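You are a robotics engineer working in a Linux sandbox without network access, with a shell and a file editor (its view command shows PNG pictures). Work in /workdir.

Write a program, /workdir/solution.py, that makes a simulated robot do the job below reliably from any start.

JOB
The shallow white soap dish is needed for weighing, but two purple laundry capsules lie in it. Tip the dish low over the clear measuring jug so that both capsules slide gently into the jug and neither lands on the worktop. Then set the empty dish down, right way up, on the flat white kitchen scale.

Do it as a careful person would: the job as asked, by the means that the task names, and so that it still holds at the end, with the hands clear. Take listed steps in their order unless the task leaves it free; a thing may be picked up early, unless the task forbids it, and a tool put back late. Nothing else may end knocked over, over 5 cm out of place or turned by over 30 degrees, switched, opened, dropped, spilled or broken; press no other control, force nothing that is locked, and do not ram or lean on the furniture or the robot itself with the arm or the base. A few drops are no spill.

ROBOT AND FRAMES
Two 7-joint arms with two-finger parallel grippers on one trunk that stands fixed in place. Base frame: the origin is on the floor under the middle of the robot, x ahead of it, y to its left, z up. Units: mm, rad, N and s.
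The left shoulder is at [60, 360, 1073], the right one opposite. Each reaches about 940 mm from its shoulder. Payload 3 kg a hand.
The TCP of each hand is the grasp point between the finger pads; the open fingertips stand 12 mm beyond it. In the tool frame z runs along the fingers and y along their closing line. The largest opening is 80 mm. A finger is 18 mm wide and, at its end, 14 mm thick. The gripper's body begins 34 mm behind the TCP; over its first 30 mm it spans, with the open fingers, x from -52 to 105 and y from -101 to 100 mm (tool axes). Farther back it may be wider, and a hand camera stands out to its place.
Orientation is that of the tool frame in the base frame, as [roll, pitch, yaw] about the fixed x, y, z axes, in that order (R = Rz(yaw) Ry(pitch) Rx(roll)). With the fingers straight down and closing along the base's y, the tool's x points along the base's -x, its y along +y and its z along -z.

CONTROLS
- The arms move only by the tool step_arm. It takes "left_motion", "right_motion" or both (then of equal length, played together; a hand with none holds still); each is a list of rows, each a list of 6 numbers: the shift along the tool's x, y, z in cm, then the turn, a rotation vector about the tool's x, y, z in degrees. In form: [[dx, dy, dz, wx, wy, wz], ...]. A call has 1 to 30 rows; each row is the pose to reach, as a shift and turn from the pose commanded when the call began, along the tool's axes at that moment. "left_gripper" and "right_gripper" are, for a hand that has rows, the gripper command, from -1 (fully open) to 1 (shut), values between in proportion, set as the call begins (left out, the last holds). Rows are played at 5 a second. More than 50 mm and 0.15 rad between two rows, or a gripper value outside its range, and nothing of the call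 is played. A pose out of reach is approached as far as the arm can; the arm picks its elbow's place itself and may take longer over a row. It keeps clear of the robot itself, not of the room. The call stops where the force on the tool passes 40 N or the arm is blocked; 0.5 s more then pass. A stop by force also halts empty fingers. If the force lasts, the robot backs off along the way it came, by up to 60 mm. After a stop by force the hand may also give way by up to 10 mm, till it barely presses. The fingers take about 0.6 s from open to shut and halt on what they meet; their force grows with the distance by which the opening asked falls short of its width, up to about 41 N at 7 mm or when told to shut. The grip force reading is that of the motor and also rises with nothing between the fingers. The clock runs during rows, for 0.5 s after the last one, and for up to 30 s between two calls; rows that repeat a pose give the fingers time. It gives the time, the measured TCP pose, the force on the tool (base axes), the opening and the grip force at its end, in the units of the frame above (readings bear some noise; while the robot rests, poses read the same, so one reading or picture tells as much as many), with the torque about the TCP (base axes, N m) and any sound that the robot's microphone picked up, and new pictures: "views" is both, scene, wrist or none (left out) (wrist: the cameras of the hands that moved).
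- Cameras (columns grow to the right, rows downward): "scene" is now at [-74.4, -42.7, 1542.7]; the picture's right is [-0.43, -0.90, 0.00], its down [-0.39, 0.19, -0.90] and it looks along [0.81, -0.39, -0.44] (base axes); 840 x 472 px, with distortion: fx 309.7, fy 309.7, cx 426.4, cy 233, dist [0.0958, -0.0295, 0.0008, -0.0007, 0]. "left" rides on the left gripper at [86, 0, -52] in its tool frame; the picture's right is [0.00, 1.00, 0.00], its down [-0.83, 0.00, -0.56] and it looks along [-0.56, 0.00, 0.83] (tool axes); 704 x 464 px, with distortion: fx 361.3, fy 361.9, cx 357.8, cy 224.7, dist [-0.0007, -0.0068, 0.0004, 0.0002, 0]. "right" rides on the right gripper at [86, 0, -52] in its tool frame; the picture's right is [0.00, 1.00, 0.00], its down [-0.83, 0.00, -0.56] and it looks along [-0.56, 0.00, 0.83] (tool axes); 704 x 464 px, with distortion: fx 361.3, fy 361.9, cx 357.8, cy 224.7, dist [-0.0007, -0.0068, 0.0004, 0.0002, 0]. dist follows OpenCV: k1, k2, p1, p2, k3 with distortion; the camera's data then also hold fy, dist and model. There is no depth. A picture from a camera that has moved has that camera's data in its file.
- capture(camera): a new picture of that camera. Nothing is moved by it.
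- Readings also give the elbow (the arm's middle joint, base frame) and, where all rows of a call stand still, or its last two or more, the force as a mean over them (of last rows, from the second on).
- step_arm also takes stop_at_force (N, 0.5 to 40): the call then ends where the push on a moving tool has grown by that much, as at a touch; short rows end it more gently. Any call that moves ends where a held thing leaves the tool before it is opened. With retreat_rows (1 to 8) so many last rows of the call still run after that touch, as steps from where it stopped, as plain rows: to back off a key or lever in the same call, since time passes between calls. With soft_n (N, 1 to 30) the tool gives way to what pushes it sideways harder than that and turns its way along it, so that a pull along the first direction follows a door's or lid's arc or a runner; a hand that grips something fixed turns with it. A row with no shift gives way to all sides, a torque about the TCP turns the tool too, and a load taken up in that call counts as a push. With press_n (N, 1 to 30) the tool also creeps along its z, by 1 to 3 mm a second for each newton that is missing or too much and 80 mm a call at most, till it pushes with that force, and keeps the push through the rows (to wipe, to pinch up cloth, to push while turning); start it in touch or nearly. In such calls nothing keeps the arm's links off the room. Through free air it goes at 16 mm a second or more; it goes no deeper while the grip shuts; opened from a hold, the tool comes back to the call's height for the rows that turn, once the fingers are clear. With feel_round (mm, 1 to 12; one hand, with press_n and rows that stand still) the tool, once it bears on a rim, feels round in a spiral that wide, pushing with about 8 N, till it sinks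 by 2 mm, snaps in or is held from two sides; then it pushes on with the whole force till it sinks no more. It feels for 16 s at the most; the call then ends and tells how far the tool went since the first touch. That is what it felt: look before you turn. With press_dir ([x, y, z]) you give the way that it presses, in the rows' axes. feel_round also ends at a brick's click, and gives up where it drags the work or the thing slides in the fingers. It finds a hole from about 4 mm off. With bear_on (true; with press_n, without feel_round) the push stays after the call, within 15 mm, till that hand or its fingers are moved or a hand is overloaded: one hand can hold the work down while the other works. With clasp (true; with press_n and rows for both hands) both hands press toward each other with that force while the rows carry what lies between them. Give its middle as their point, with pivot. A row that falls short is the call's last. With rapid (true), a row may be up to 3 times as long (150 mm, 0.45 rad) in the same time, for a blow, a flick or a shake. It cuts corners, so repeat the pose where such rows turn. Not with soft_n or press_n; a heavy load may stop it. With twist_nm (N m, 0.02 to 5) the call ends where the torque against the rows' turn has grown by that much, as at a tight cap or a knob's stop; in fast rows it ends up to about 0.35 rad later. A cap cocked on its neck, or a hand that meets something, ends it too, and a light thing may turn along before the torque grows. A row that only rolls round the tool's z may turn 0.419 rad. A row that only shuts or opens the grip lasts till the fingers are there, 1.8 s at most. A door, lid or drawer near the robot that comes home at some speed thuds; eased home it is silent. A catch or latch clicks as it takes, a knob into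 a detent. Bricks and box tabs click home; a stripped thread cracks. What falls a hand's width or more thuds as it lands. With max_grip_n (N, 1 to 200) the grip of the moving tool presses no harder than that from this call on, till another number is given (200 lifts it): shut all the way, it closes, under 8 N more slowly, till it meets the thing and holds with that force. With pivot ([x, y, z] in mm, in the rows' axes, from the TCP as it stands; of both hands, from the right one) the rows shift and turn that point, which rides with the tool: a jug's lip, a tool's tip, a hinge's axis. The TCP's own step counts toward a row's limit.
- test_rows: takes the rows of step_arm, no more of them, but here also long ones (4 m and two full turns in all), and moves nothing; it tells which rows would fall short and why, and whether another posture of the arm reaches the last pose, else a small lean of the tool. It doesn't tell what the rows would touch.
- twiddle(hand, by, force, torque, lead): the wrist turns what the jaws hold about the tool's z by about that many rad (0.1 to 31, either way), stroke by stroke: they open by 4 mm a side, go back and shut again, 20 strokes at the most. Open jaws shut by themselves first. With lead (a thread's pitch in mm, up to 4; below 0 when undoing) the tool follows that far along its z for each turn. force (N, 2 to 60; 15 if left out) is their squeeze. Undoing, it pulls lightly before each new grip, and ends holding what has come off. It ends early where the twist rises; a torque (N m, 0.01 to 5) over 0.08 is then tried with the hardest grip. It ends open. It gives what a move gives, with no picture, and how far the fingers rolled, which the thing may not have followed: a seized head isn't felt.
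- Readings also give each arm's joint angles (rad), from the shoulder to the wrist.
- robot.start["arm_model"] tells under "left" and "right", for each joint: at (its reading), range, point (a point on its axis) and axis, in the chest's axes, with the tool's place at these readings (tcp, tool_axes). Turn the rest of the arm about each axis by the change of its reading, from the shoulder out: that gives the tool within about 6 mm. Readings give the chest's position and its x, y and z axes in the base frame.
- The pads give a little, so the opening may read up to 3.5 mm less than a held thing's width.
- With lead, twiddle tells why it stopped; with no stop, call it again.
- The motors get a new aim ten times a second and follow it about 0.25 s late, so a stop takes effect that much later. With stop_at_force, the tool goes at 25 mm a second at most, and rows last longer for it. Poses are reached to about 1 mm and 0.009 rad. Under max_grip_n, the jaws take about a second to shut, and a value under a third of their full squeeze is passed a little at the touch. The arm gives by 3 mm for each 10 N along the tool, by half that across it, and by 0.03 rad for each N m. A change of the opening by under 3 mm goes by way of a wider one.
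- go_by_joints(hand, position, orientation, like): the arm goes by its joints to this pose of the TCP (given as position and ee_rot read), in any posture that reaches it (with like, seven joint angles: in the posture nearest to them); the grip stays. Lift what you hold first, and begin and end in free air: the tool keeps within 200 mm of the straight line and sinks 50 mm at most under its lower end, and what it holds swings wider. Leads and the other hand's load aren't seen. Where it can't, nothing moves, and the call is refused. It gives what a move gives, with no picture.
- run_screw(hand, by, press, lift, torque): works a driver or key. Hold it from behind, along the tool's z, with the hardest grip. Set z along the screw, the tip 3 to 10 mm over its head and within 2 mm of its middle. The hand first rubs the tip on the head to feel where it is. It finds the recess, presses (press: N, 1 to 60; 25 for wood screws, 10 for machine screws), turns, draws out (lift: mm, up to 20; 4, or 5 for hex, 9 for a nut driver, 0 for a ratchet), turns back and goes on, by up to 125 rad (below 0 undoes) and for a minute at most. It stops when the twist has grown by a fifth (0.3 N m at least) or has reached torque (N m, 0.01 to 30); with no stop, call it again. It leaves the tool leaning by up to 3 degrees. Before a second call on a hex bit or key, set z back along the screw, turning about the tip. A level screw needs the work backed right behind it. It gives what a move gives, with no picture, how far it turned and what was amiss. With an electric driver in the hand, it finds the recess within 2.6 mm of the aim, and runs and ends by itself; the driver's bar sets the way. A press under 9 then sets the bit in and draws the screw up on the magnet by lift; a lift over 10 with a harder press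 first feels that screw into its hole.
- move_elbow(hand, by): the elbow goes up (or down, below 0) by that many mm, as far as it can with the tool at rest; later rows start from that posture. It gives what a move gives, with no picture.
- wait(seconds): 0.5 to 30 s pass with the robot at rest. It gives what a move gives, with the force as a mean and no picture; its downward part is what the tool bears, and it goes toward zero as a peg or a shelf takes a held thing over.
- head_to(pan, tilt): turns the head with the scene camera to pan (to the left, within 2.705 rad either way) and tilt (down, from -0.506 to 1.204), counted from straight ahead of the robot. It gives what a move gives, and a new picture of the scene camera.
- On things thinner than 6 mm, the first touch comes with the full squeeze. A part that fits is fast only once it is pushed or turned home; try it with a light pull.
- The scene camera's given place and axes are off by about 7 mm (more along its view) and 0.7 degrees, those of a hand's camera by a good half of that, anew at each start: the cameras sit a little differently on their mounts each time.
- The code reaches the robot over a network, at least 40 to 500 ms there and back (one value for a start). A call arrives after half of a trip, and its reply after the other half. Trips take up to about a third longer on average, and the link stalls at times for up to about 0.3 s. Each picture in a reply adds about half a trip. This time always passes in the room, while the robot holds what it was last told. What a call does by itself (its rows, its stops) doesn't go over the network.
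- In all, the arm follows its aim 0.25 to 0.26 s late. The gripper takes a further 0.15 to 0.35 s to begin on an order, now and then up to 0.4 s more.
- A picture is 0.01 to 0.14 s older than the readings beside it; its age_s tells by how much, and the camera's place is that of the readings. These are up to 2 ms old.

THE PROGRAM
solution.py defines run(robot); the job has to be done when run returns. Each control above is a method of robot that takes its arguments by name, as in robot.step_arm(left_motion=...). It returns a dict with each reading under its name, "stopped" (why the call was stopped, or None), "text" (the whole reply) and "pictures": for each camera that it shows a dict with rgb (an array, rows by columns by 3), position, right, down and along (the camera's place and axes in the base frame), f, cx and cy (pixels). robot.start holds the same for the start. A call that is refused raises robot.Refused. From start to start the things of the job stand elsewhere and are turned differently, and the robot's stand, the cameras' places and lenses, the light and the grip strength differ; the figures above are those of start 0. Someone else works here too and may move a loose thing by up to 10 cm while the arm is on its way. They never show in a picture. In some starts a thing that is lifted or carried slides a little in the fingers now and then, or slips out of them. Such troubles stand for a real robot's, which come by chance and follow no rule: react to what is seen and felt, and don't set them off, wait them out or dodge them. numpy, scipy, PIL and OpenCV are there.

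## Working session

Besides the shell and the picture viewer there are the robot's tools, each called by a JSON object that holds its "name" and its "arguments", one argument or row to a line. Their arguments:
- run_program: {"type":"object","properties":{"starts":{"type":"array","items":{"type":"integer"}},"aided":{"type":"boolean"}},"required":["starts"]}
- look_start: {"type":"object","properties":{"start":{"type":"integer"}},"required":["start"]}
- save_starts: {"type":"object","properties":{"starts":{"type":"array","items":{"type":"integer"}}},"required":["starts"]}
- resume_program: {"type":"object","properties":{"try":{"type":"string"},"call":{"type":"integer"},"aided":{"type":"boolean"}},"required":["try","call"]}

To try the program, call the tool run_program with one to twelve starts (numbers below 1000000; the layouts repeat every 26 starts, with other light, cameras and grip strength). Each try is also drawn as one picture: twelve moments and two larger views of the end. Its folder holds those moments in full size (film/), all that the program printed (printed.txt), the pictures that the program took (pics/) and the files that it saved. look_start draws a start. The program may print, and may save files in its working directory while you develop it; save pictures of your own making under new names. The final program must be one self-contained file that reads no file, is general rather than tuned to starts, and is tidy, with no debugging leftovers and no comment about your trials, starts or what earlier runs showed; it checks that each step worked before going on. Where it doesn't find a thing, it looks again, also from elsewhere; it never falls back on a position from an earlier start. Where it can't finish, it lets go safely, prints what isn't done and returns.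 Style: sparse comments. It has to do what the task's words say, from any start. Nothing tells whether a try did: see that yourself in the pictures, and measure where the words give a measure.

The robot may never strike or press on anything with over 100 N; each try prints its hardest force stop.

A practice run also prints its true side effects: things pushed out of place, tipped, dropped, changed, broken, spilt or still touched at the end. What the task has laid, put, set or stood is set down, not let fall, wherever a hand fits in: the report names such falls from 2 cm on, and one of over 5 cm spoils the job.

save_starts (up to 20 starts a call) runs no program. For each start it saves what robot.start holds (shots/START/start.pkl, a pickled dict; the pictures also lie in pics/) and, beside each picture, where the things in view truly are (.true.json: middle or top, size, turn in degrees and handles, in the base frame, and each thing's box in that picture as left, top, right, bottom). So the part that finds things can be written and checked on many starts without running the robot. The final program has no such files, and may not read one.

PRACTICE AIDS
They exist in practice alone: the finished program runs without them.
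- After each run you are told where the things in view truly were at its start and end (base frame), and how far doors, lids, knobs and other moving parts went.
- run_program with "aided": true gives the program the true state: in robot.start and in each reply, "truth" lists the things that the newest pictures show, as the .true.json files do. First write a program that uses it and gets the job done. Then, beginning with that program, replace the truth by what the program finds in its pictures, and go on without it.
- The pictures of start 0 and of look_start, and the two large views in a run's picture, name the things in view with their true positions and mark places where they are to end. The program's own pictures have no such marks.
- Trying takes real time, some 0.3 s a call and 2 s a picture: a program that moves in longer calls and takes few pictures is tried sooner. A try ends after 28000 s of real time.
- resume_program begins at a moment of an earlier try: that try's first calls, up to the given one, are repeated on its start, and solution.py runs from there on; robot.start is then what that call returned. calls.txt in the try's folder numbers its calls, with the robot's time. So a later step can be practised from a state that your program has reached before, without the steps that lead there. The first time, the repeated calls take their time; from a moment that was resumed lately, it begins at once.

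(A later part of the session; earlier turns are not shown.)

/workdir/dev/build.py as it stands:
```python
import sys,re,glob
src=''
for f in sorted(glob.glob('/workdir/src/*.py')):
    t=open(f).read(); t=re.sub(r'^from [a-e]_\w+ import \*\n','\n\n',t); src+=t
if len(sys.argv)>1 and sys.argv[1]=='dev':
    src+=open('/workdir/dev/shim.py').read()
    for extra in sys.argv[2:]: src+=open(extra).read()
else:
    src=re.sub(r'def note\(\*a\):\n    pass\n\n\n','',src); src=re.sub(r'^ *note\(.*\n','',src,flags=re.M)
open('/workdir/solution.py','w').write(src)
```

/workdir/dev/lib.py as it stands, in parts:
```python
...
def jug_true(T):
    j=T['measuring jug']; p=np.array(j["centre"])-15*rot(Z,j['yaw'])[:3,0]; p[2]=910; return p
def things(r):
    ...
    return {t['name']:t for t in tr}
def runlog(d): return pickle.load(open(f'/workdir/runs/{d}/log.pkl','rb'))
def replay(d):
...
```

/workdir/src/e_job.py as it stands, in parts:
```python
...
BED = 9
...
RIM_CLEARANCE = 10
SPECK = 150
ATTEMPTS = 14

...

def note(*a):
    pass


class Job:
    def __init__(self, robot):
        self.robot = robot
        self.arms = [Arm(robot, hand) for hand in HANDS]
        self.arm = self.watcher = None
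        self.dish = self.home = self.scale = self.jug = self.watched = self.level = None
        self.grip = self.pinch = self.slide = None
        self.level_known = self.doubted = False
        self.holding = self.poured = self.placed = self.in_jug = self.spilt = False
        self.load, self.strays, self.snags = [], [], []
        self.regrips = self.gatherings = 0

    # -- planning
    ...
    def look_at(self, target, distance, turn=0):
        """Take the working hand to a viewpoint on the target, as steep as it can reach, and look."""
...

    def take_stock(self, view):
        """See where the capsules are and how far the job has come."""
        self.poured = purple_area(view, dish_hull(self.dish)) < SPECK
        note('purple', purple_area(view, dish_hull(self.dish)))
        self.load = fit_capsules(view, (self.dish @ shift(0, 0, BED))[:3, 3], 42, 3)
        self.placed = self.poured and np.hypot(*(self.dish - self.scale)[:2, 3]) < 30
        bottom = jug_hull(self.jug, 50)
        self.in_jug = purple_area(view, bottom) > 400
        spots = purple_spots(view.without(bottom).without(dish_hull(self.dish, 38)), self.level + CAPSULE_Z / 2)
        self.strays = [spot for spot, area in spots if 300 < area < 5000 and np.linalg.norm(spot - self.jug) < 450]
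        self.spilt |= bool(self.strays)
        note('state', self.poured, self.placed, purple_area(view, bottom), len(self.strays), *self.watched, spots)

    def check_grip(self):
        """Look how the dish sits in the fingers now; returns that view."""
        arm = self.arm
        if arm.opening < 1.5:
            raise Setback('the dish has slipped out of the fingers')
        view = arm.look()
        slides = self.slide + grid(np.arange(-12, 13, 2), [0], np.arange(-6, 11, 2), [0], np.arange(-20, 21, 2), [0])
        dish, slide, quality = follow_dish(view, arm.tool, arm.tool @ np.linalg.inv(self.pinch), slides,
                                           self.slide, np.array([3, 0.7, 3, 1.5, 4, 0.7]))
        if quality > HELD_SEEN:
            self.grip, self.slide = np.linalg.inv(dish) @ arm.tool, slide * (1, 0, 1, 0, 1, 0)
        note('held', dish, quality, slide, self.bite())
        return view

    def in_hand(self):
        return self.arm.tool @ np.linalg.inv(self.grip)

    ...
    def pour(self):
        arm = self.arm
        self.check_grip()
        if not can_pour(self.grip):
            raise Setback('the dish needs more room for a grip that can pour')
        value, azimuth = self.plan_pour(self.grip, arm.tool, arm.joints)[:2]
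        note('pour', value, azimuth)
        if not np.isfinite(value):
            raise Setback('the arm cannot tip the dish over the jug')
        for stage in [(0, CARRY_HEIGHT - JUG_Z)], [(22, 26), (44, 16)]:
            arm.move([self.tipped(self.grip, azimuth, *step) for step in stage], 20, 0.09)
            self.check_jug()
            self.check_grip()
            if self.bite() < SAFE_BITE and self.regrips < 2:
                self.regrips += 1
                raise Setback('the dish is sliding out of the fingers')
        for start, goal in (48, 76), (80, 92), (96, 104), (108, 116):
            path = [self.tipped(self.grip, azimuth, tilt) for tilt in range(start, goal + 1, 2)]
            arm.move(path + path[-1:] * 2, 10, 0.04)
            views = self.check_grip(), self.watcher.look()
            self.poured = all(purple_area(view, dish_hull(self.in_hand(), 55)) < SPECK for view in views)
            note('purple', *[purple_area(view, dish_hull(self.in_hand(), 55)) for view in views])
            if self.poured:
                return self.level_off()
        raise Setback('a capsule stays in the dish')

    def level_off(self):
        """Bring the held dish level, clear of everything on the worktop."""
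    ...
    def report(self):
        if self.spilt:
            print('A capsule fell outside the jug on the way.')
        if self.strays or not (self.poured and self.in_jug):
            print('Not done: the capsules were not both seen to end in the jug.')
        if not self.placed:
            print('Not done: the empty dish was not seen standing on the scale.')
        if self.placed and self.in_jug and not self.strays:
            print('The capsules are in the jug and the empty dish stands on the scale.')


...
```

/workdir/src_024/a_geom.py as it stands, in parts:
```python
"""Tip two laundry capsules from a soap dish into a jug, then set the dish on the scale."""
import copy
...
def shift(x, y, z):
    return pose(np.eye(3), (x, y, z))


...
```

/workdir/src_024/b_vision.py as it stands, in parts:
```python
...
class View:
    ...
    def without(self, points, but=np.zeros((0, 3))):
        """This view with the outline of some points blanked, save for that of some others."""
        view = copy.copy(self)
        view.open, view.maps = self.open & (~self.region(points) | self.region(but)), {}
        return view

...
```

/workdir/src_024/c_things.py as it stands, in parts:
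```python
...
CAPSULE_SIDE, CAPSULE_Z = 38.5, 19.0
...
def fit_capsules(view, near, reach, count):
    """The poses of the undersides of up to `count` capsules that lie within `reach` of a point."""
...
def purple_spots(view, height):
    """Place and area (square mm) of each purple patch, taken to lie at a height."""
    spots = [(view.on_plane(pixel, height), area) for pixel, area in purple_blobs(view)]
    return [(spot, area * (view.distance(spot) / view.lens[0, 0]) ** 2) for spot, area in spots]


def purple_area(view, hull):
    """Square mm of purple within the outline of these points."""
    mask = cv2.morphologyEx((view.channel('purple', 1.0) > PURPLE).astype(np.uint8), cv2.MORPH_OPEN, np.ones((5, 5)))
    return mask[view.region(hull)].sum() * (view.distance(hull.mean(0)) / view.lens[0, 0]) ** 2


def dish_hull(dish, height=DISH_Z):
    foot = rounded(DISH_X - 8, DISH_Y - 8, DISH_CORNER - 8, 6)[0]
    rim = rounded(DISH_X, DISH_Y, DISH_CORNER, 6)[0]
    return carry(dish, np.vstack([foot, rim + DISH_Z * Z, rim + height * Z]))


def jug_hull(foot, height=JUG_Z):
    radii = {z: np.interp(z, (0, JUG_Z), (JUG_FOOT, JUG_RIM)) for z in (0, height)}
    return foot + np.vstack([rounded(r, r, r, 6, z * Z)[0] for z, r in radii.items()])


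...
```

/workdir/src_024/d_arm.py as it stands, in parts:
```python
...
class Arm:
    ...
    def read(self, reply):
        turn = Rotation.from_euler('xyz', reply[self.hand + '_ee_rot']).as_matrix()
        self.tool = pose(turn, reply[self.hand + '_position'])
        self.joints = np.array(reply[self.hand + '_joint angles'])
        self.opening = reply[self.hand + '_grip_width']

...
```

```bash
cd /workdir/dev; cat > t_cnt.py <<'E'
from lib import *
rows=[]
for d in sorted(glob.glob('/workdir/runs/0*_start*')):
    d=d.split('/')[-1]
    if int(d[:3])<13 or not os.path.exists(f'/workdir/runs/{d}/log.pkl'): continue
    try: L=runlog(d)
    except Exception as e: continue
    tr=[]; pa=None; first=None
    for e in L:
        if e[0]=='capture':
            t=e[2].get('truth') or []
            if isinstance(t,dict): t=t['things']
            if any(x['name']=='soap dish' for x in t) and (e[1]['camera']!=getattr(sys,'w',None)): tr=t
        if e[0]=='note':
            a=e[1]
            if a[0]=='purple' and len(a)==2: pa=a[1]
            if a[0]=='state':
                caps=[x['centre'] for x in tr if x['name']=='laundry capsule']
                dish=[x['centre'] for x in tr if x['name']=='soap dish']
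                jug=[x['centre'] for x in tr if x['name']=='measuring jug']
                nd=sum(np.hypot(*np.subtract(c,dish[0])[:2])<50 for c in caps) if dish else -1
                nj=sum(np.hypot(*np.subtract(c,jug[0])[:2])<62 for c in caps) if jug else -1
                if first is None: first=pa; f='first'
                else: f=''
                rows.append((d,f,nd,pa,pa/first if first else 0,nj,a[3],a[4],[c[2] for c in caps]))
print('first', np.percentile([r[3] for r in rows if r[1]],[0,5,50,95,100]))
for r in rows:
    if not r[1] and r[3]>100: print(r[0],'dish n',r[2],'%.0f %.2f'%r[3:5],'jug n',r[5],'%.0f'%r[6],'strays',r[7],r[8])
print('jug', sorted((int(r[6]),int(r[5])) for r in rows if r[6]>50))
E
python3 t_cnt.py
```

```text
first [   0.   2943.29 3203.93 3401.88 3515.42]
014_start41 dish n 0 1857 0.60 jug n 0 0 strays 1 [928.0, 919.0]
014_start41 dish n 0 1831 0.59 jug n 0 0 strays 1 [928.0, 919.0]
014_start41 dish n 0 1784 0.58 jug n 0 0 strays 1 [928.0, 919.0]
014_start41 dish n 0 1768 0.57 jug n 0 0 strays 1 [928.0, 919.0]
014_start41 dish n 0 1783 0.58 jug n 0 0 strays 1 [928.0, 919.0]
014_start41 dish n 0 1840 0.60 jug n 0 0 strays 1 [928.0, 919.0]
014_start41 dish n 0 1830 0.59 jug n 0 0 strays 1 [928.0, 919.0]
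014_start41 dish n 0 1807 0.59 jug n 0 0 strays 1 [928.0, 919.0]
014_start41 dish n 0 1761 0.57 jug n 0 0 strays 1 [928.0, 919.0]
014_start41 dish n 0 1792 0.58 jug n 0 0 strays 1 [928.0, 919.0]
015_start36 dish n 1 1639 0.00 jug n 0 0 strays 1 [929.0, 919.0]
015_start36 dish n 2 3622 0.00 jug n 0 0 strays 0 [929.0, 929.0]
015_start36 dish n 2 3750 0.00 jug n 0 0 strays 0 [929.0, 929.0]
016_start47 dish n 2 3275 0.99 jug n 0 0 strays 0 [929.0, 929.0]
016_start47 dish n 2 3305 1.00 jug n 0 0 strays 0 [929.0, 929.0]
016_start49 dish n 2 3361 1.00 jug n 0 0 strays 0 [929.0, 929.0]
016_start50 dish n 2 3427 1.07 jug n 0 0 strays 0 [929.0, 929.0]
016_start50 dish n 2 3275 1.02 jug n 0 0 strays 0 [929.0, 929.0]
016_start50 dish n 2 3264 1.02 jug n 0 0 strays 0 [929.0, 929.0]
016_start50 dish n 2 3254 1.01 jug n 0 0 strays 0 [929.0, 929.0]
016_start50 dish n 2 3219 1.00 jug n 0 0 strays 0 [929.0, 929.0]
016_start50 dish n 2 3238 1.01 jug n 0 0 strays 0 [929.0, 929.0]
016_start50 dish n 2 3210 1.00 jug n 0 0 strays 0 [929.0, 929.0]
016_start50 dish n 2 3196 1.00 jug n 0 0 strays 0 [929.0, 929.0]
016_start50 dish n 2 3216 1.00 jug n 0 0 strays 0 [929.0, 929.0]
018_start50 dish n 2 3320 0.99 jug n 0 0 strays 0 [929.0, 929.0]
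018_start50 dish n 2 3295 0.99 jug n 0 0 strays 0 [929.0, 929.0]
018_start50 dish n 2 3316 0.99 jug n 0 0 strays 0 [929.0, 929.0]
018_start50 dish n 2 3307 0.99 jug n 0 0 strays 0 [929.0, 929.0]
018_start50 dish n 2 3242 0.97 jug n 0 0 strays 0 [929.0, 929.0]
018_start50 dish n 2 3244 0.97 jug n 0 0 strays 0 [929.0, 929.0]
018_start50 dish n 2 3237 0.97 jug n 0 0 strays 0 [929.0, 929.0]
019_start50 dish n 2 3242 0.97 jug n 0 0 strays 0 [929.0, 929.0]
021_start51 dish n 2 2864 0.99 jug n 0 0 strays 0 [929.0, 929.0]
021_start56 dish n 2 3173 0.99 jug n 0 0 strays 0 [929.0, 929.0]
021_start58 dish n 2 3132 0.99 jug n 0 0 strays 0 [929.0, 929.0]
021_start59 dish n 2 3084 0.99 jug n 0 0 strays 0 [929.0, 929.0]
021_start60 dish n 2 3337 0.98 jug n 0 0 strays 0 [929.0, 929.0]
021_start72 dish n 2 2959 0.99 jug n 0 0 strays 0 [929.0, 929.0]
022_start63 dish n 2 3165 1.01 jug n 0 0 strays 0 [929.0, 929.0]
022_start67 dish n 2 2990 0.97 jug n 0 0 strays 0 [929.0, 929.0]
022_start74 dish n 2 3315 0.99 jug n 0 0 strays 0 [929.0, 929.0]
022_start74 dish n 1 1638 0.49 jug n 0 0 strays 1 [749.0, 932.0]
022_start74 dish n 1 1647 0.49 jug n 0 0 strays 1 [749.0, 932.0]
022_start74 dish n 1 1640 0.49 jug n 0 0 strays 1 [749.0, 932.0]
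022_start83 dish n 2 3349 1.01 jug n 0 0 strays 0 [929.0, 929.0]
022_start83 dish n 2 3290 0.99 jug n 0 0 strays 0 [929.0, 929.0]
022_start83 dish n 1 1779 0.54 jug n 0 0 strays 1 [953.0, 919.0]
022_start83 dish n 1 1798 0.54 jug n 0 0 strays 1 [953.0, 919.0]
022_start83 dish n 1 1809 0.55 jug n 0 0 strays 1 [953.0, 919.0]
022_start83 dish n 1 1812 0.55 jug n 0 0 strays 1 [953.0, 919.0]
022_start83 dish n 1 1783 0.54 jug n 0 0 strays 1 [953.0, 919.0]
022_start83 dish n 1 1772 0.54 jug n 0 0 strays 1 [953.0, 919.0]
023_start103 dish n 2 2893 0.99 jug n 0 0 strays 0 [929.0, 929.0]
023_start103 dish n 2 2834 0.97 jug n 0 0 strays 0 [929.0, 929.0]
023_start103 dish n 2 2834 0.97 jug n 0 0 strays 0 [929.0, 929.0]
023_start103 dish n 2 2874 0.98 jug n 0 0 strays 0 [929.0, 929.0]
023_start109 dish n 2 3249 0.99 jug n 0 0 strays 0 [929.0, 929.0]
023_start109 dish n 2 3195 0.98 jug n 0 0 strays 0 [929.0, 929.0]
023_start109 dish n 2 3212 0.98 jug n 0 0 strays 0 [929.0, 929.0]
023_start88 dish n 2 3219 0.96 jug n 0 0 strays 0 [929.0, 929.0]
023_start88 dish n 2 3322 0.99 jug n 0 0 strays 0 [929.0, 929.0]
023_start93 dish n 2 3060 1.00 jug n 0 0 strays 0 [929.0, 929.0]
023_start93 dish n 2 3041 0.99 jug n 0 0 strays 0 [929.0, 929.0]
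023_start93 dish n 2 3074 1.00 jug n 0 0 strays 0 [929.0, 929.0]
025_start220 dish n -1 2933 0.99 jug n -1 0 strays 0 []
025_start225 dish n -1 3793 1.11 jug n -1 0 strays 0 []
025_start225 dish n -1 1476 0.43 jug n -1 0 strays 0 []
025_start229 dish n -1 3257 0.98 jug n -1 0 strays 0 []
jug [(443, 2), (542, 1), (581, 1), (874, 2), (906, -1), (1003, -1), (1074, 1), (1138, -1), (1167, 2), (1219, -1), (1345, 2), (1376, 2), (1500, 2), (1554, 2), (1602, -1), (1642, 2), (1648, 2), (1649, 2), (1651, 2), (1653, 2), (1658, 2), (1659, 2), (1667, 2), (1672, 2), (1691, 2), (1696, 2), (1725, 2), (1741, -1), (1767, 2), (1771, 2), (1816, -1), (1820, 2), (1859, -1), (1873, 2), (1891, -1), (1901, 2), (1915, 2), (1920, -1), (1944, 2), (1946, -1), (1952, -1), (1976, 2), (1979, 2), (2082, -1), (2084, -1), (2090, -1), (2094, -1), (2104, 2), (2108, -1), (2117, 2), (2161, -1), (2165, 2), (2171, 2), (2174, 2), (2186, 2), (2242, 2), (2248, 2), (2278, 2), (2322, -1), (2347, 2), (2371, 2), (2381, -1), (2398, -1), (2537, -1), (2697, 2), (2718, 2), (2865, -1), (2917, -1)]
```

```bash
cd /workdir; python3 - <<'E'
p='src/e_job.py'; s=open(p).read()
def rep(a,b):
    global s
    assert s.count(a)==1,(s.count(a),a); s=s.replace(a,b)
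rep("""SPECK = 150
""","""SPECK, PAIR = 150, 2300
""")
rep("""def note(*a):
""","""def capsule_count(view, hull):
    \"\"\"How many capsules the purple within the outline of these points amounts to.\"\"\"
    area = purple_area(view, hull)
    return int(area > SPECK) + int(area > PAIR)


def note(*a):
""")
rep("""        self.holding = self.poured = self.placed = self.in_jug = self.spilt = False
        self.load, self.strays, self.snags = [], [], []
        self.regrips = self.gatherings = 0
""","""        self.holding = self.poured = self.placed = self.spilt = False
        self.load, self.strays, self.snags = [], [], []
        self.in_dish = self.in_jug = self.tipped_in = self.regrips = self.gatherings = 0
""")
i=s.index("    def take_stock(self, view):"); j=s.index("    def check_grip(self):")
s=s[:i]+'''    def find_strays(self, view):
        view = view.without(jug_hull(self.jug, 50)).without(dish_hull(self.dish, 38))
        return [spot for spot, area in purple_spots(view, self.level + CAPSULE_Z / 2)
                if 300 < area < 5000 and np.linalg.norm(spot - self.jug) < 450]

    def take_stock(self, view):
        """See where the capsules are and how far the job has come."""
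        self.load = fit_capsules(view, (self.dish @ shift(0, 0, BED))[:3, 3], 42, 3)
        self.in_dish = capsule_count(view, dish_hull(self.dish))
        note('purple', purple_area(view, dish_hull(self.dish)))
        self.poured = not self.in_dish
        self.placed = self.poured and np.hypot(*(self.dish - self.scale)[:2, 3]) < 30
        self.strays = self.find_strays(view)
        self.in_jug = capsule_count(view, jug_hull(self.jug, 50))
        if self.in_jug and not self.strays:
            # In the jug, one capsule can hide the other.
            self.in_jug = max(self.in_jug, self.tipped_in)
        for turn in -30, 30:
            if self.in_dish + self.in_jug < 2 and not self.strays:
                self.strays = self.find_strays(self.look_at(self.dish[:3, 3], 440, turn))
        self.spilt |= bool(self.strays)
        note('state', self.poured, self.placed, purple_area(view, jug_hull(self.jug, 50)), len(self.strays), self.in_dish, self.in_jug)

'''+s[j:]
rep("""            self.poured = all(purple_area(view, dish_hull(self.in_hand(), 55)) < SPECK for view in views)
""","""            self.poured = not any(capsule_count(view, dish_hull(self.in_hand(), 55)) for view in views)
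""")
rep("""            if self.poured:
                return self.level_off()
""","""            if self.poured:
                self.tipped_in = self.in_jug + self.in_dish
                return self.level_off()
""")
rep("""        if self.strays or not (self.poured and self.in_jug):
            print('Not done: the capsules were not both seen to end in the jug.')
""","""        if self.in_jug < 2:
            print('Not done: only %d of the 2 capsules could be counted in the jug.' % self.in_jug)
""")
rep("""        if self.placed and self.in_jug and not self.strays:
""","""        if self.placed and self.in_jug >= 2:
""")
open(p,'w').write(s)
E
python3 dev/build.py dev
```

```text
(no output)
```

{"name": "run_program", "arguments": {
  "starts": [225,232,233,234,235,236,237,238,239,240,241,242],
  "aided": false
}}

```text
start 225: the program ran to its end; ended at 72 s after 39 calls; force stops 0; side effects: none; picture: runs/026_start225/film.png
truly, at the start (base frame, mm): soap dish middle [559.0, -177.0, 922.0], turned 45.0 degrees; measuring jug middle [743.0, -324.0, 982.0], turned 140.0 degrees; laundry capsule middle [544.0, -193.0, 929.0], turned 45.0 degrees; laundry capsule middle [575.0, -162.0, 929.0], turned 45.0 degrees; kitchen scale pan top [756.0, -91.0, 928.0], turned -135.0 degrees
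truly, at the end (base frame, mm): soap dish middle [757.0, -92.0, 940.0], turned 134.0 degrees; measuring jug middle [744.0, -323.0, 982.0], turned 140.0 degrees; laundry capsule middle [776.0, -346.0, 934.0], turned -77.0 degrees; laundry capsule middle [736.0, -325.0, 923.0], turned 145.0 degrees; kitchen scale pan top [756.0, -91.0, 928.0], turned -135.0 degrees; kitchen scale tare button middle [643.0, -57.0, 929.0], slid to -0.0 (shut 0.0, open 2.0); kitchen scale middle [743.0, -78.0, 919.0], turned -135.0 degrees; sponge middle [849.0, -425.0, 926.0]
truly, parts that move: kitchen scale tare button slides from 0 (shut) to 2 (open) mm: -0 at the start, -0 to -0 on the way, -0 at the end; top laundry counter drawer slides from 0 (shut) to 475 (open) mm: 0 at the start, 0 to 0 on the way, 0 at the end; second laundry counter drawer slides from 0 (shut) to 475 (open) mm: 0 at the start, 0 to 0 on the way, 0 at the end; tap spout turns from 0 (shut) to 60 (open) degrees: 0 at the start, 0 to 0 on the way, 0 at the end
The capsules are in the jug and the empty dish stands on the scale.

start 232: the program ran to its end; ended at 84 s after 38 calls; force stops 0; side effects: none; picture: runs/026_start232/film.png
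truly, at the start (base frame, mm): soap dish middle [586.0, -262.0, 922.0], turned 45.0 degrees; measuring jug middle [724.0, -359.0, 982.0], turned 134.0 degrees; laundry capsule middle [571.0, -278.0, 929.0], turned 45.0 degrees; laundry capsule middle [602.0, -247.0, 929.0], turned 45.0 degrees; kitchen scale pan top [783.0, -176.0, 928.0], turned -135.0 degrees
truly, at the end (base frame, mm): soap dish middle [779.0, -180.0, 940.0], turned 74.0 degrees; measuring jug middle [725.0, -358.0, 982.0], turned 134.0 degrees; laundry capsule middle [753.0, -380.0, 923.0], turned 165.0 degrees; laundry capsule middle [714.0, -364.0, 923.0], turned 173.0 degrees; kitchen scale pan top [783.0, -176.0, 928.0], turned -135.0 degrees; kitchen scale tare button middle [670.0, -141.0, 929.0], slid to -0.0 (shut 0.0, open 2.0); kitchen scale middle [770.0, -163.0, 919.0], turned -135.0 degrees; tap spout middle [603.0, -740.0, 1182.0], turned to 0.0 degrees (shut 0.0, open 60.0)
truly, parts that move: kitchen scale tare button slides from 0 (shut) to 2 (open) mm: -0 at the start, -0 to -0 on the way, -0 at the end; tap spout turns from 0 (shut) to 60 (open) degrees: 0 at the start, 0 to 0 on the way, 0 at the end; top laundry counter drawer slides from 0 (shut) to 475 (open) mm: 0 at the start, 0 to 0 on the way, 0 at the end; second laundry counter drawer slides from 0 (shut) to 475 (open) mm: 0 at the start, 0 to 0 on the way, 0 at the end; tap lever turns from 0 (shut) to 40 (open) degrees: -0 at the start, -0 to -0 on the way, -0 at the end
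The capsules are in the jug and the empty dish stands on the scale.

start 233: the program ran to its end; ended at 298 s after 130 calls; force stops 0; side effects: pod on the floor; pod on the floor; soap dish broken; soap dish was dropped, not set down; soap dish doesn't lie flat; picture: runs/026_start233/film.png
truly, at the start (base frame, mm): soap dish middle [622.0, -99.0, 922.0], turned 45.0 degrees; measuring jug middle [698.0, -228.0, 982.0], turned 34.0 degrees; laundry capsule middle [607.0, -115.0, 929.0], turned 45.0 degrees; laundry capsule middle [638.0, -83.0, 929.0], turned 45.0 degrees; kitchen scale pan top [819.0, -13.0, 928.0], turned -135.0 degrees
truly, at the end (base frame, mm): soap dish middle [-5338.0, 6542.0, -59988.0], turned 28.0 degrees; measuring jug middle [698.0, -228.0, 982.0], turned 34.0 degrees; laundry capsule middle [152.0, 652.0, 9.0], turned 46.0 degrees; kitchen scale pan top [819.0, -13.0, 928.0], turned -135.0 degrees
truly, parts that move: kitchen scale tare button slides from 0 (shut) to 2 (open) mm: -0 at the start, -0 to -0 on the way, -0 at the end; top laundry counter drawer slides from 0 (shut) to 475 (open) mm: 0 at the start, 0 to 0 on the way, 0 at the end; second laundry counter drawer slides from 0 (shut) to 475 (open) mm: 0 at the start, 0 to 0 on the way, 0 at the end
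Setback: stopped in row 10 (right hand): the held thing left the tool; the commanded pose is now the measured one
Setback: the dish, the jug and the scale are not all to be seen
Setback: the dish, the jug and the scale are not all to be seen
Setback: the dish, the jug and the scale are not all to be seen
Setback: the dish, the jug and the scale are not all to be seen
Setback: the dish, the jug and the scale are not all to be seen
Setback: the dish, the jug and the scale are not all to be seen
Setback: the dish, the jug and the scale are not all to be seen
Setback: the dish, the jug and the scale are not all to be seen
Setback: the dish, the jug and the scale are not all to be seen
Setback: the dish, the jug and the scale are not all to be seen
Setback: the dish, the jug and the scale are not all to be seen
Setback: the dish, the jug and the scale are not all to be seen
Setback: the dish, the jug and the scale are not all to be seen
Not done: only 0 of the 2 capsules could be counted in the jug.
Not done: the empty dish was not seen standing on the scale.

start 234: the program ran to its end; ended at 90 s after 42 calls; force stops 0; side effects: none; picture: runs/026_start234/film.png
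truly, at the start (base frame, mm): soap dish middle [701.0, -148.0, 922.0], turned 45.0 degrees; measuring jug middle [844.0, -313.0, 982.0], turned 38.0 degrees; laundry capsule middle [685.0, -163.0, 929.0], turned 45.0 degrees; laundry capsule middle [716.0, -132.0, 929.0], turned 45.0 degrees; kitchen scale pan top [897.0, -62.0, 928.0], turned -135.0 degrees
truly, at the end (base frame, mm): soap dish middle [897.0, -68.0, 940.0], turned 134.0 degrees; measuring jug middle [843.0, -313.0, 982.0], turned 38.0 degrees; laundry capsule middle [834.0, -342.0, 923.0], turned 175.0 degrees; laundry capsule middle [825.0, -302.0, 936.0], turned -157.0 degrees; kitchen scale pan top [897.0, -62.0, 928.0], turned -135.0 degrees; kitchen scale tare button middle [785.0, -27.0, 929.0], slid to -0.0 (shut 0.0, open 2.0); kitchen scale middle [885.0, -49.0, 919.0], turned -135.0 degrees
truly, parts that move: kitchen scale tare button slides from 0 (shut) to 2 (open) mm: -0 at the start, -0 to -0 on the way, -0 at the end; top laundry counter drawer slides from 0 (shut) to 475 (open) mm: 0 at the start, 0 to 0 on the way, 0 at the end; second laundry counter drawer slides from 0 (shut) to 475 (open) mm: 0 at the start, 0 to 0 on the way, 0 at the end; tap spout turns from 0 (shut) to 60 (open) degrees: 0 at the start, 0 to 0 on the way, 0 at the end
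The capsules are in the jug and the empty dish stands on the scale.

start 235: the program ran to its end; ended at 132 s after 68 calls; force stops 0; side effects: none; picture: runs/026_start235/film.png
truly, at the start (base frame, mm): soap dish middle [623.0, -170.0, 922.0], turned 45.0 degrees; measuring jug middle [708.0, -305.0, 982.0], turned 27.0 degrees; laundry capsule middle [607.0, -186.0, 929.0], turned 45.0 degrees; laundry capsule middle [639.0, -155.0, 929.0], turned 45.0 degrees; kitchen scale pan top [820.0, -84.0, 928.0], turned -135.0 degrees
truly, at the end (base frame, mm): soap dish middle [822.0, -87.0, 940.0], turned 120.0 degrees; measuring jug middle [708.0, -304.0, 982.0], turned 27.0 degrees; laundry capsule middle [707.0, -312.0, 923.0], turned 143.0 degrees; laundry capsule middle [712.0, -313.0, 951.0], turned 18.0 degrees; kitchen scale pan top [820.0, -84.0, 928.0], turned -135.0 degrees; kitchen scale tare button middle [707.0, -49.0, 929.0], slid to -0.0 (shut 0.0, open 2.0); kitchen scale middle [807.0, -71.0, 919.0], turned -135.0 degrees
truly, parts that move: kitchen scale tare button slides from 0 (shut) to 2 (open) mm: -0 at the start, -0 to -0 on the way, -0 at the end; top laundry counter drawer slides from 0 (shut) to 475 (open) mm: 0 at the start, 0 to 0 on the way, 0 at the end; second laundry counter drawer slides from 0 (shut) to 475 (open) mm: 0 at the start, 0 to 0 on the way, 0 at the end; tap spout turns from 0 (shut) to 60 (open) degrees: 0 at the start, 0 to 0 on the way, 0 at the end
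Setback: stopped in row 8 (right hand): the held thing left the tool; the commanded pose is now the measured one
Setback: stopped in row 7 (right hand): the held thing left the tool; the commanded pose is now the measured one
The capsules are in the jug and the empty dish stands on the scale.

start 236: the program ran to its end; ended at 70 s after 38 calls; force stops 0; side effects: none; picture: runs/026_start236/film.png
truly, at the start (base frame, mm): soap dish middle [535.0, 170.0, 922.0], turned 90.0 degrees; measuring jug middle [694.0, 144.0, 982.0], turned 93.0 degrees; laundry capsule middle [535.0, 148.0, 929.0], turned 90.0 degrees; laundry capsule middle [535.0, 192.0, 929.0], turned 90.0 degrees; kitchen scale pan top [613.0, 370.0, 928.0], turned -90.0 degrees
truly, at the end (base frame, mm): soap dish middle [614.0, 369.0, 940.0], turned 90.0 degrees; measuring jug middle [695.0, 143.0, 982.0], turned 92.0 degrees; laundry capsule middle [690.0, 161.0, 932.0], turned -170.0 degrees; laundry capsule middle [684.0, 117.0, 932.0], turned -16.0 degrees; kitchen scale pan top [613.0, 370.0, 928.0], turned -90.0 degrees; kitchen scale tare button middle [509.0, 315.0, 929.0], slid to -0.0 (shut 0.0, open 2.0); kitchen scale middle [595.0, 370.0, 919.0], turned -90.0 degrees; scrubbing brush middle [810.0, 434.0, 952.0], turned -100.0 degrees
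truly, parts that move: kitchen scale tare button slides from 0 (shut) to 2 (open) mm: -0 at the start, -0 to -0 on the way, -0 at the end; top laundry counter drawer slides from 0 (shut) to 475 (open) mm: 0 at the start, 0 to 0 on the way, 0 at the end; second laundry counter drawer slides from 0 (shut) to 475 (open) mm: 0 at the start, 0 to 0 on the way, 0 at the end; tap spout turns from 0 (shut) to 60 (open) degrees: 0 at the start, 0 to 0 on the way, 0 at the end
The capsules are in the jug and the empty dish stands on the scale.

start 237: the program ran to its end; ended at 71 s after 38 calls; force stops 0; side effects: none; picture: runs/026_start237/film.png
truly, at the start (base frame, mm): soap dish middle [609.0, -156.0, 922.0], turned 45.0 degrees; measuring jug middle [725.0, -378.0, 982.0], turned 22.0 degrees; laundry capsule middle [593.0, -172.0, 929.0], turned 45.0 degrees; laundry capsule middle [624.0, -141.0, 929.0], turned 45.0 degrees; kitchen scale pan top [805.0, -70.0, 928.0], turned -135.0 degrees
truly, at the end (base frame, mm): soap dish middle [805.0, -74.0, 940.0], turned -46.0 degrees; measuring jug middle [724.0, -376.0, 982.0], turned 21.0 degrees; laundry capsule middle [689.0, -385.0, 923.0], turned 8.0 degrees; laundry capsule middle [732.0, -376.0, 923.0], turned 22.0 degrees; kitchen scale pan top [805.0, -70.0, 928.0], turned -135.0 degrees; kitchen scale tare button middle [693.0, -35.0, 929.0], slid to -0.0 (shut 0.0, open 2.0); kitchen scale middle [793.0, -57.0, 919.0], turned -135.0 degrees; sponge middle [899.0, -404.0, 926.0]
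truly, parts that move: kitchen scale tare button slides from 0 (shut) to 2 (open) mm: -0 at the start, -0 to -0 on the way, -0 at the end; tap spout turns from 0 (shut) to 60 (open) degrees: 0 at the start, 0 to 0 on the way, 0 at the end; top laundry counter drawer slides from 0 (shut) to 475 (open) mm: 0 at the start, 0 to 0 on the way, 0 at the end; second laundry counter drawer slides from 0 (shut) to 475 (open) mm: 0 at the start, 0 to 0 on the way, 0 at the end; tap lever turns from 0 (shut) to 40 (open) degrees: -0 at the start, -0 to -0 on the way, -0 at the end
The capsules are in the jug and the empty dish stands on the scale.

start 238: the program ran to its end; ended at 323 s after 148 calls; force stops 0; side effects: soap dish broken; soap dish was dropped, not set down; picture: runs/026_start238/film.png
truly, at the start (base frame, mm): soap dish middle [675.0, -174.0, 922.0], turned 45.0 degrees; measuring jug middle [747.0, -404.0, 982.0], turned -73.0 degrees; laundry capsule middle [659.0, -190.0, 929.0], turned 45.0 degrees; laundry capsule middle [690.0, -159.0, 929.0], turned 45.0 degrees; kitchen scale pan top [871.0, -88.0, 928.0], turned -135.0 degrees; tap spout middle [603.0, -741.0, 1182.0], turned to 0.0 degrees (shut 0.0, open 60.0)
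truly, at the end (base frame, mm): soap dish middle [-5372.0, 6507.0, -59988.0], turned 11.0 degrees; measuring jug middle [747.0, -404.0, 982.0], turned -73.0 degrees; laundry capsule middle [632.0, -61.0, 919.0], turned 17.0 degrees; laundry capsule middle [724.0, -8.0, 919.0], turned 95.0 degrees; kitchen scale pan top [871.0, -88.0, 928.0], turned -135.0 degrees; tap spout middle [603.0, -741.0, 1182.0], turned to 0.0 degrees (shut 0.0, open 60.0)
truly, parts that move: tap spout turns from 0 (shut) to 60 (open) degrees: 0 at the start, 0 to 0 on the way, 0 at the end; kitchen scale tare button slides from 0 (shut) to 2 (open) mm: -0 at the start, -0 to -0 on the way, -0 at the end; top laundry counter drawer slides from 0 (shut) to 475 (open) mm: 0 at the start, 0 to 0 on the way, 0 at the end; second laundry counter drawer slides from 0 (shut) to 475 (open) mm: 0 at the start, 0 to 0 on the way, 0 at the end
Setback: stopped in row 9 (right hand): the held thing left the tool; the commanded pose is now the measured one
Setback: stopped in row 8 (right hand): the held thing left the tool; the commanded pose is now the measured one
Setback: stopped in row 10 (right hand): the held thing left the tool; the commanded pose is now the measured one
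Setback: stopped in row 10 (right hand): the held thing left the tool; the commanded pose is now the measured one
Setback: the dish, the jug and the scale are not all to be seen
Setback: the dish, the jug and the scale are not all to be seen
Setback: the dish, the jug and the scale are not all to be seen
Setback: the dish, the jug and the scale are not all to be seen
Setback: the dish, the jug and the scale are not all to be seen
Setback: the dish, the jug and the scale are not all to be seen
Setback: the dish, the jug and the scale are not all to be seen
Setback: the dish, the jug and the scale are not all to be seen
Setback: the dish, the jug and the scale are not all to be seen
Setback: the dish, the jug and the scale are not all to be seen
Not done: only 0 of the 2 capsules could be counted in the jug.
Not done: the empty dish was not seen standing on the scale.

start 239: the program ran to its end; ended at 67 s after 38 calls; force stops 0; side effects: none; picture: runs/026_start239/film.png
truly, at the start (base frame, mm): soap dish middle [498.0, 270.0, 922.0], turned 90.0 degrees; measuring jug middle [661.0, 250.0, 982.0], turned -92.0 degrees; laundry capsule middle [498.0, 248.0, 929.0], turned 90.0 degrees; laundry capsule middle [498.0, 292.0, 929.0], turned 90.0 degrees; kitchen scale pan top [576.0, 470.0, 928.0], turned -90.0 degrees
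truly, at the end (base frame, mm): soap dish middle [578.0, 472.0, 940.0], turned 90.0 degrees; measuring jug middle [660.0, 250.0, 982.0], turned -93.0 degrees; laundry capsule middle [649.0, 263.0, 923.0], turned 123.0 degrees; laundry capsule middle [669.0, 285.0, 935.0], turned -57.0 degrees; kitchen scale pan top [576.0, 470.0, 928.0], turned -90.0 degrees; kitchen scale tare button middle [472.0, 415.0, 929.0], slid to -0.0 (shut 0.0, open 2.0); kitchen scale middle [558.0, 470.0, 919.0], turned -90.0 degrees
truly, parts that move: kitchen scale tare button slides from 0 (shut) to 2 (open) mm: -0 at the start, -0 to -0 on the way, -0 at the end; top laundry counter drawer slides from 0 (shut) to 475 (open) mm: 0 at the start, 0 to 0 on the way, 0 at the end; second laundry counter drawer slides from 0 (shut) to 475 (open) mm: 0 at the start, 0 to 0 on the way, 0 at the end
The capsules are in the jug and the empty dish stands on the scale.

start 240: the program ran to its end; ended at 84 s after 39 calls; force stops 0; side effects: none; picture: runs/026_start240/film.png
truly, at the start (base frame, mm): soap dish middle [579.0, -197.0, 922.0], turned 45.0 degrees; measuring jug middle [677.0, -383.0, 982.0], turned -95.0 degrees; laundry capsule middle [564.0, -213.0, 929.0], turned 45.0 degrees; laundry capsule middle [595.0, -182.0, 929.0], turned 45.0 degrees; kitchen scale pan top [776.0, -111.0, 928.0], turned -135.0 degrees
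truly, at the end (base frame, mm): soap dish middle [772.0, -116.0, 940.0], turned 135.0 degrees; measuring jug middle [677.0, -382.0, 982.0], turned -95.0 degrees; laundry capsule middle [698.0, -377.0, 923.0], turned 153.0 degrees; laundry capsule middle [664.0, -352.0, 923.0], turned 150.0 degrees; kitchen scale pan top [776.0, -111.0, 928.0], turned -135.0 degrees; kitchen scale tare button middle [663.0, -77.0, 929.0], slid to -0.0 (shut 0.0, open 2.0); kitchen scale middle [763.0, -98.0, 919.0], turned -135.0 degrees; sponge middle [869.0, -445.0, 926.0]
truly, parts that move: kitchen scale tare button slides from 0 (shut) to 2 (open) mm: -0 at the start, -0 to -0 on the way, -0 at the end; top laundry counter drawer slides from 0 (shut) to 475 (open) mm: 0 at the start, 0 to 0 on the way, 0 at the end; second laundry counter drawer slides from 0 (shut) to 475 (open) mm: 0 at the start, 0 to 0 on the way, 0 at the end; tap spout turns from 0 (shut) to 60 (open) degrees: 0 at the start, 0 to 0 on the way, 0 at the end; tap lever turns from 0 (shut) to 40 (open) degrees: -0 at the start, -0 to -0 on the way, -0 at the end
The capsules are in the jug and the empty dish stands on the scale.

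start 241: the program ran to its end; ended at 80 s after 39 calls; force stops 0; side effects: none; picture: runs/026_start241/film.png
truly, at the start (base frame, mm): soap dish middle [633.0, -180.0, 922.0], turned 45.0 degrees; measuring jug middle [757.0, -361.0, 982.0], turned 11.0 degrees; laundry capsule middle [617.0, -196.0, 929.0], turned 45.0 degrees; laundry capsule middle [648.0, -165.0, 929.0], turned 45.0 degrees; kitchen scale pan top [829.0, -94.0, 928.0], turned -135.0 degrees
truly, at the end (base frame, mm): soap dish middle [825.0, -97.0, 940.0], turned 135.0 degrees; measuring jug middle [759.0, -363.0, 982.0], turned 11.0 degrees; laundry capsule middle [753.0, -374.0, 934.0], turned 54.0 degrees; laundry capsule middle [721.0, -370.0, 932.0], turned -115.0 degrees; kitchen scale pan top [829.0, -94.0, 928.0], turned -135.0 degrees; kitchen scale tare button middle [717.0, -59.0, 929.0], slid to -0.0 (shut 0.0, open 2.0); kitchen scale middle [817.0, -81.0, 919.0], turned -135.0 degrees
truly, parts that move: kitchen scale tare button slides from 0 (shut) to 2 (open) mm: -0 at the start, -0 to -0 on the way, -0 at the end; top laundry counter drawer slides from 0 (shut) to 475 (open) mm: 0 at the start, 0 to 0 on the way, 0 at the end; second laundry counter drawer slides from 0 (shut) to 475 (open) mm: 0 at the start, 0 to 0 on the way, 0 at the end; tap spout turns from 0 (shut) to 60 (open) degrees: 0 at the start, 0 to 0 on the way, 0 at the end; tap lever turns from 0 (shut) to 40 (open) degrees: -0 at the start, -0 to -0 on the way, -0 at the end
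The capsules are in the jug and the empty dish stands on the scale.

start 242: the program ran to its end; ended at 72 s after 39 calls; force stops 0; side effects: none; picture: runs/026_start242/film.png
truly, at the start (base frame, mm): soap dish middle [671.0, -177.0, 922.0], turned 45.0 degrees; measuring jug middle [777.0, -409.0, 982.0], turned -166.0 degrees; laundry capsule middle [655.0, -193.0, 929.0], turned 45.0 degrees; laundry capsule middle [687.0, -162.0, 929.0], turned 45.0 degrees; kitchen scale pan top [868.0, -91.0, 928.0], turned -135.0 degrees
truly, at the end (base frame, mm): soap dish middle [865.0, -95.0, 940.0], turned 135.0 degrees; measuring jug middle [778.0, -407.0, 982.0], turned -165.0 degrees; laundry capsule middle [808.0, -386.0, 923.0], turned 138.0 degrees; laundry capsule middle [797.0, -422.0, 933.0], turned -41.0 degrees; kitchen scale pan top [868.0, -91.0, 928.0], turned -135.0 degrees; kitchen scale tare button middle [755.0, -57.0, 929.0], slid to -0.0 (shut 0.0, open 2.0); kitchen scale middle [855.0, -78.0, 919.0], turned -135.0 degrees; sponge middle [961.0, -425.0, 926.0]
truly, parts that move: kitchen scale tare button slides from 0 (shut) to 2 (open) mm: -0 at the start, -0 to -0 on the way, -0 at the end; top laundry counter drawer slides from 0 (shut) to 475 (open) mm: 0 at the start, 0 to 0 on the way, 0 at the end; second laundry counter drawer slides from 0 (shut) to 475 (open) mm: 0 at the start, 0 to 0 on the way, 0 at the end; tap spout turns from 0 (shut) to 60 (open) degrees: 0 at the start, 0 to 0 on the way, 0 at the end; tap lever turns from 0 (shut) to 40 (open) degrees: -0 at the start, -0 to -0 on the way, -0 at the end
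The capsules are in the jug and the empty dish stands on the scale.
```

```bash
cd /workdir/dev; python3 summ.py ../runs/026_*
```

```text
026_start225 s1.20 d5.0 j0.73 d4.5 d3.6 T-0.6 b16 w1.05/3 b17 w1.01/1 b17 b16 p0/0 b16 s1.02 b16 s0.66 s1.20 o3.0 j0.71 state11/1785/0
026_start232 s0.82 d4.5 j0.67 d4.3 d3.5 T1.1 b16 w1.15/1 b16 w1.09/1 b14 b14 p0/0 b15 s0.86 b15 s0.59 s0.79 o2.7 j0.66 state11/2043/0
026_start233 s1.04 d4.3 j0.69 d4.2 d3.4 T-0.5 [t35 stopped in row 10 (right hand): the held thing left the tool; the comm] s1.05 d1.7 s1.05 d2.4 s1.13 d1.8 [t52 the dish, the jug and the scale are not all to be seen] s1.04 d1.7 s1.09 d2.5 s1.13 d1.9 [t72 the dish, the jug and the scale are not all to be seen] s1.04 d1.7 lean11:1.6 s1.05 d2.5 s1.13 d1.9 [t93 the dish, the jug and the scale are not all to be seen] s1.04 d1.8 lean6:1.7 s1.06 d2.5 s1.13 d1.8 [t113 the dish, the jug and the scale are not all to be seen] s1.04 d1.6 s1.09 d2.5 s1.13 d1.8 [t133 the dish, the jug and the scale are not all to be seen] s1.05 d1.7 s1.07 d2.5 s1.14 d1.9 [t154 the dish, the jug and the scale are not all to be seen] s1.04 d1.7 s1.06 d2.5 s1.14 d1.9 [t174 the dish, the jug and the scale are not all to be seen] s1.05 d1.7 s1.06 d2.4 s1.14 d1.9 [t195 the dish, the jug and the scale are not all to be seen] s1.05 d1.8 s1.08 d2.5 s1.13 d1.9 [t215 the dish, the jug and the scale are not all to be seen] s1.04 d1.7 s1.05 d2.5 s1.13 d1.9 [t236 the dish, the jug and the scale are not all to be seen] s1.04 d1.7 lean13:1.6 s1.06 d2.5 s1.13 d1.8 [t256 the dish, the jug and the scale are not all to be seen] s1.05 d1.7 lean5:1.7 s1.06 d2.5 s1.14 d1.8 [t277 the dish, the jug and the scale are not all to be seen] s1.04 d1.7 s1.08 d2.5 s1.13 d1.8 [t297 the dish, the jug and the scale are not all to be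 seen]
026_start234 s1.03 d4.8 j0.62 d4.5 d3.6 T0.5 b14 w0.88/2 b14 w1.02/2 b14 b15 p1034/0 b15 p0/0 b14 s0.71 b15 s0.58 s1.11 o2.4 j0.70 state11/1658/0
026_start235 s0.86 d4.1 j0.69 d4.1 d3.4 T-1.6 [t31 stopped in row 8 (right hand): the held thing left the tool; the comma] s0.89 d4.1 j0.70 d4.2 d3.4 T-1.7 [t62 stopped in row 7 (right hand): the held thing left the tool; the comma] s0.88 d4.2 j0.69 d4.1 d3.5 T-1.3 b14 w1.04/3 b13 w0.97/3 b13 b14 p0/0 b13 s0.82 b13 s0.60 s0.91 o2.0 j0.68 state11/1724/0
026_start236 s1.17 d5.2 j0.72 d4.6 d3.3 T1.2 b15 w0.99/1 b15 w0.93/1 b14 b13 p0/0 b16 s1.04 b15 s0.68 s1.21 o3.7 j0.70 state11/1140/0
026_start237 s1.08 d4.2 j0.60 d4.2 d3.7 T1.4 b16 w0.93/1 b15 w1.02/4 b14 b14 p0/0 b16 s0.91 b15 s0.62 s1.08 o2.2 j0.52 state11/2165/0
026_start238 s0.94 d4.4 j0.63 d4.3 d3.5 T1.0 [t33 stopped in row 9 (right hand): the held thing left the tool; the comma] s0.94 d4.5 j0.62 d4.3 d3.6 T0.7 [t66 stopped in row 8 (right hand): the held thing left the tool; the comma] s0.95 d4.5 j0.62 d4.2 d3.6 T1.1 [t98 stopped in row 10 (right hand): the held thing left the tool; the comm] s0.92 d4.8 j0.63 d4.4 d3.6 T-1.2 [t130 stopped in row 10 (right hand): the held thing left the tool; the comm] s0.98 d1.2 s0.89 d1.3 lean8:1.1 s1.07 d1.8 [t147 the dish, the jug and the scale are not all to be seen] s0.98 d1.2 s0.89 d1.4 lean7:1.3 s1.09 d1.8 [t167 the dish, the jug and the scale are not all to be seen] s0.98 d1.2 s0.89 d1.3 lean11:1.3 s1.07 d1.8 [t187 the dish, the jug and the scale are not all to be seen] s0.98 d1.2 s0.90 d1.3 lean11:1.3 s1.08 d1.8 [t206 the dish, the jug and the scale are not all to be seen] s0.98 d1.2 s0.89 d1.4 s1.08 d1.8 [t226 the dish, the jug and the scale are not all to be seen] s0.98 d1.2 s0.89 d1.2 s1.08 d1.8 [t245 the dish, the jug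 and the scale are not all to be seen] s0.97 d1.2 s0.89 d1.3 lean8:1.4 s1.08 d1.8 [t265 the dish, the jug and the scale are not all to be seen] s0.98 d1.2 s0.88 d1.3 s1.08 d1.8 [t284 the dish, the jug and the scale are not all to be seen] s0.98 d1.2 s0.89 d1.4 s1.08 d1.8 [t303 the dish, the jug and the scale are not all to be seen] s0.98 d1.2 s0.89 d1.3 lean11:1.3 s1.07 d1.8 [t323 the dish, the jug and the scale are not all to be seen]
026_start239 s1.08 d4.9 j0.72 d4.5 d3.5 T0.8 b13 w1.05/1 b14 w0.99/0 b13 b12 p0/0 b13 s1.00 b12 s0.79 s1.18 o3.1 j0.67 state11/1752/0
026_start240 s1.05 d4.7 j0.59 d4.4 d3.6 T1.2 b16 w1.12/2 b17 w1.03/1 b18 b16 p0/0 b16 s0.91 b17 s0.56 s1.08 o2.7 j0.69 state11/2191/0
026_start241 s0.99 d4.4 j0.59 d4.3 d3.6 T-0.2 b16 w1.06/2 b16 w0.99/1 b16 b16 p0/0 b16 s0.91 b16 s0.55 s1.01 o2.4 j0.61 state11/1332/0
026_start242 s1.02 d4.8 j0.59 d4.5 d3.7 T1.7 b16 w0.99/2 b15 w0.98/2 b14 b13 p0/0 b15 s0.93 b15 s0.56 s1.14 o2.5 j0.68 state11/2380/0
```

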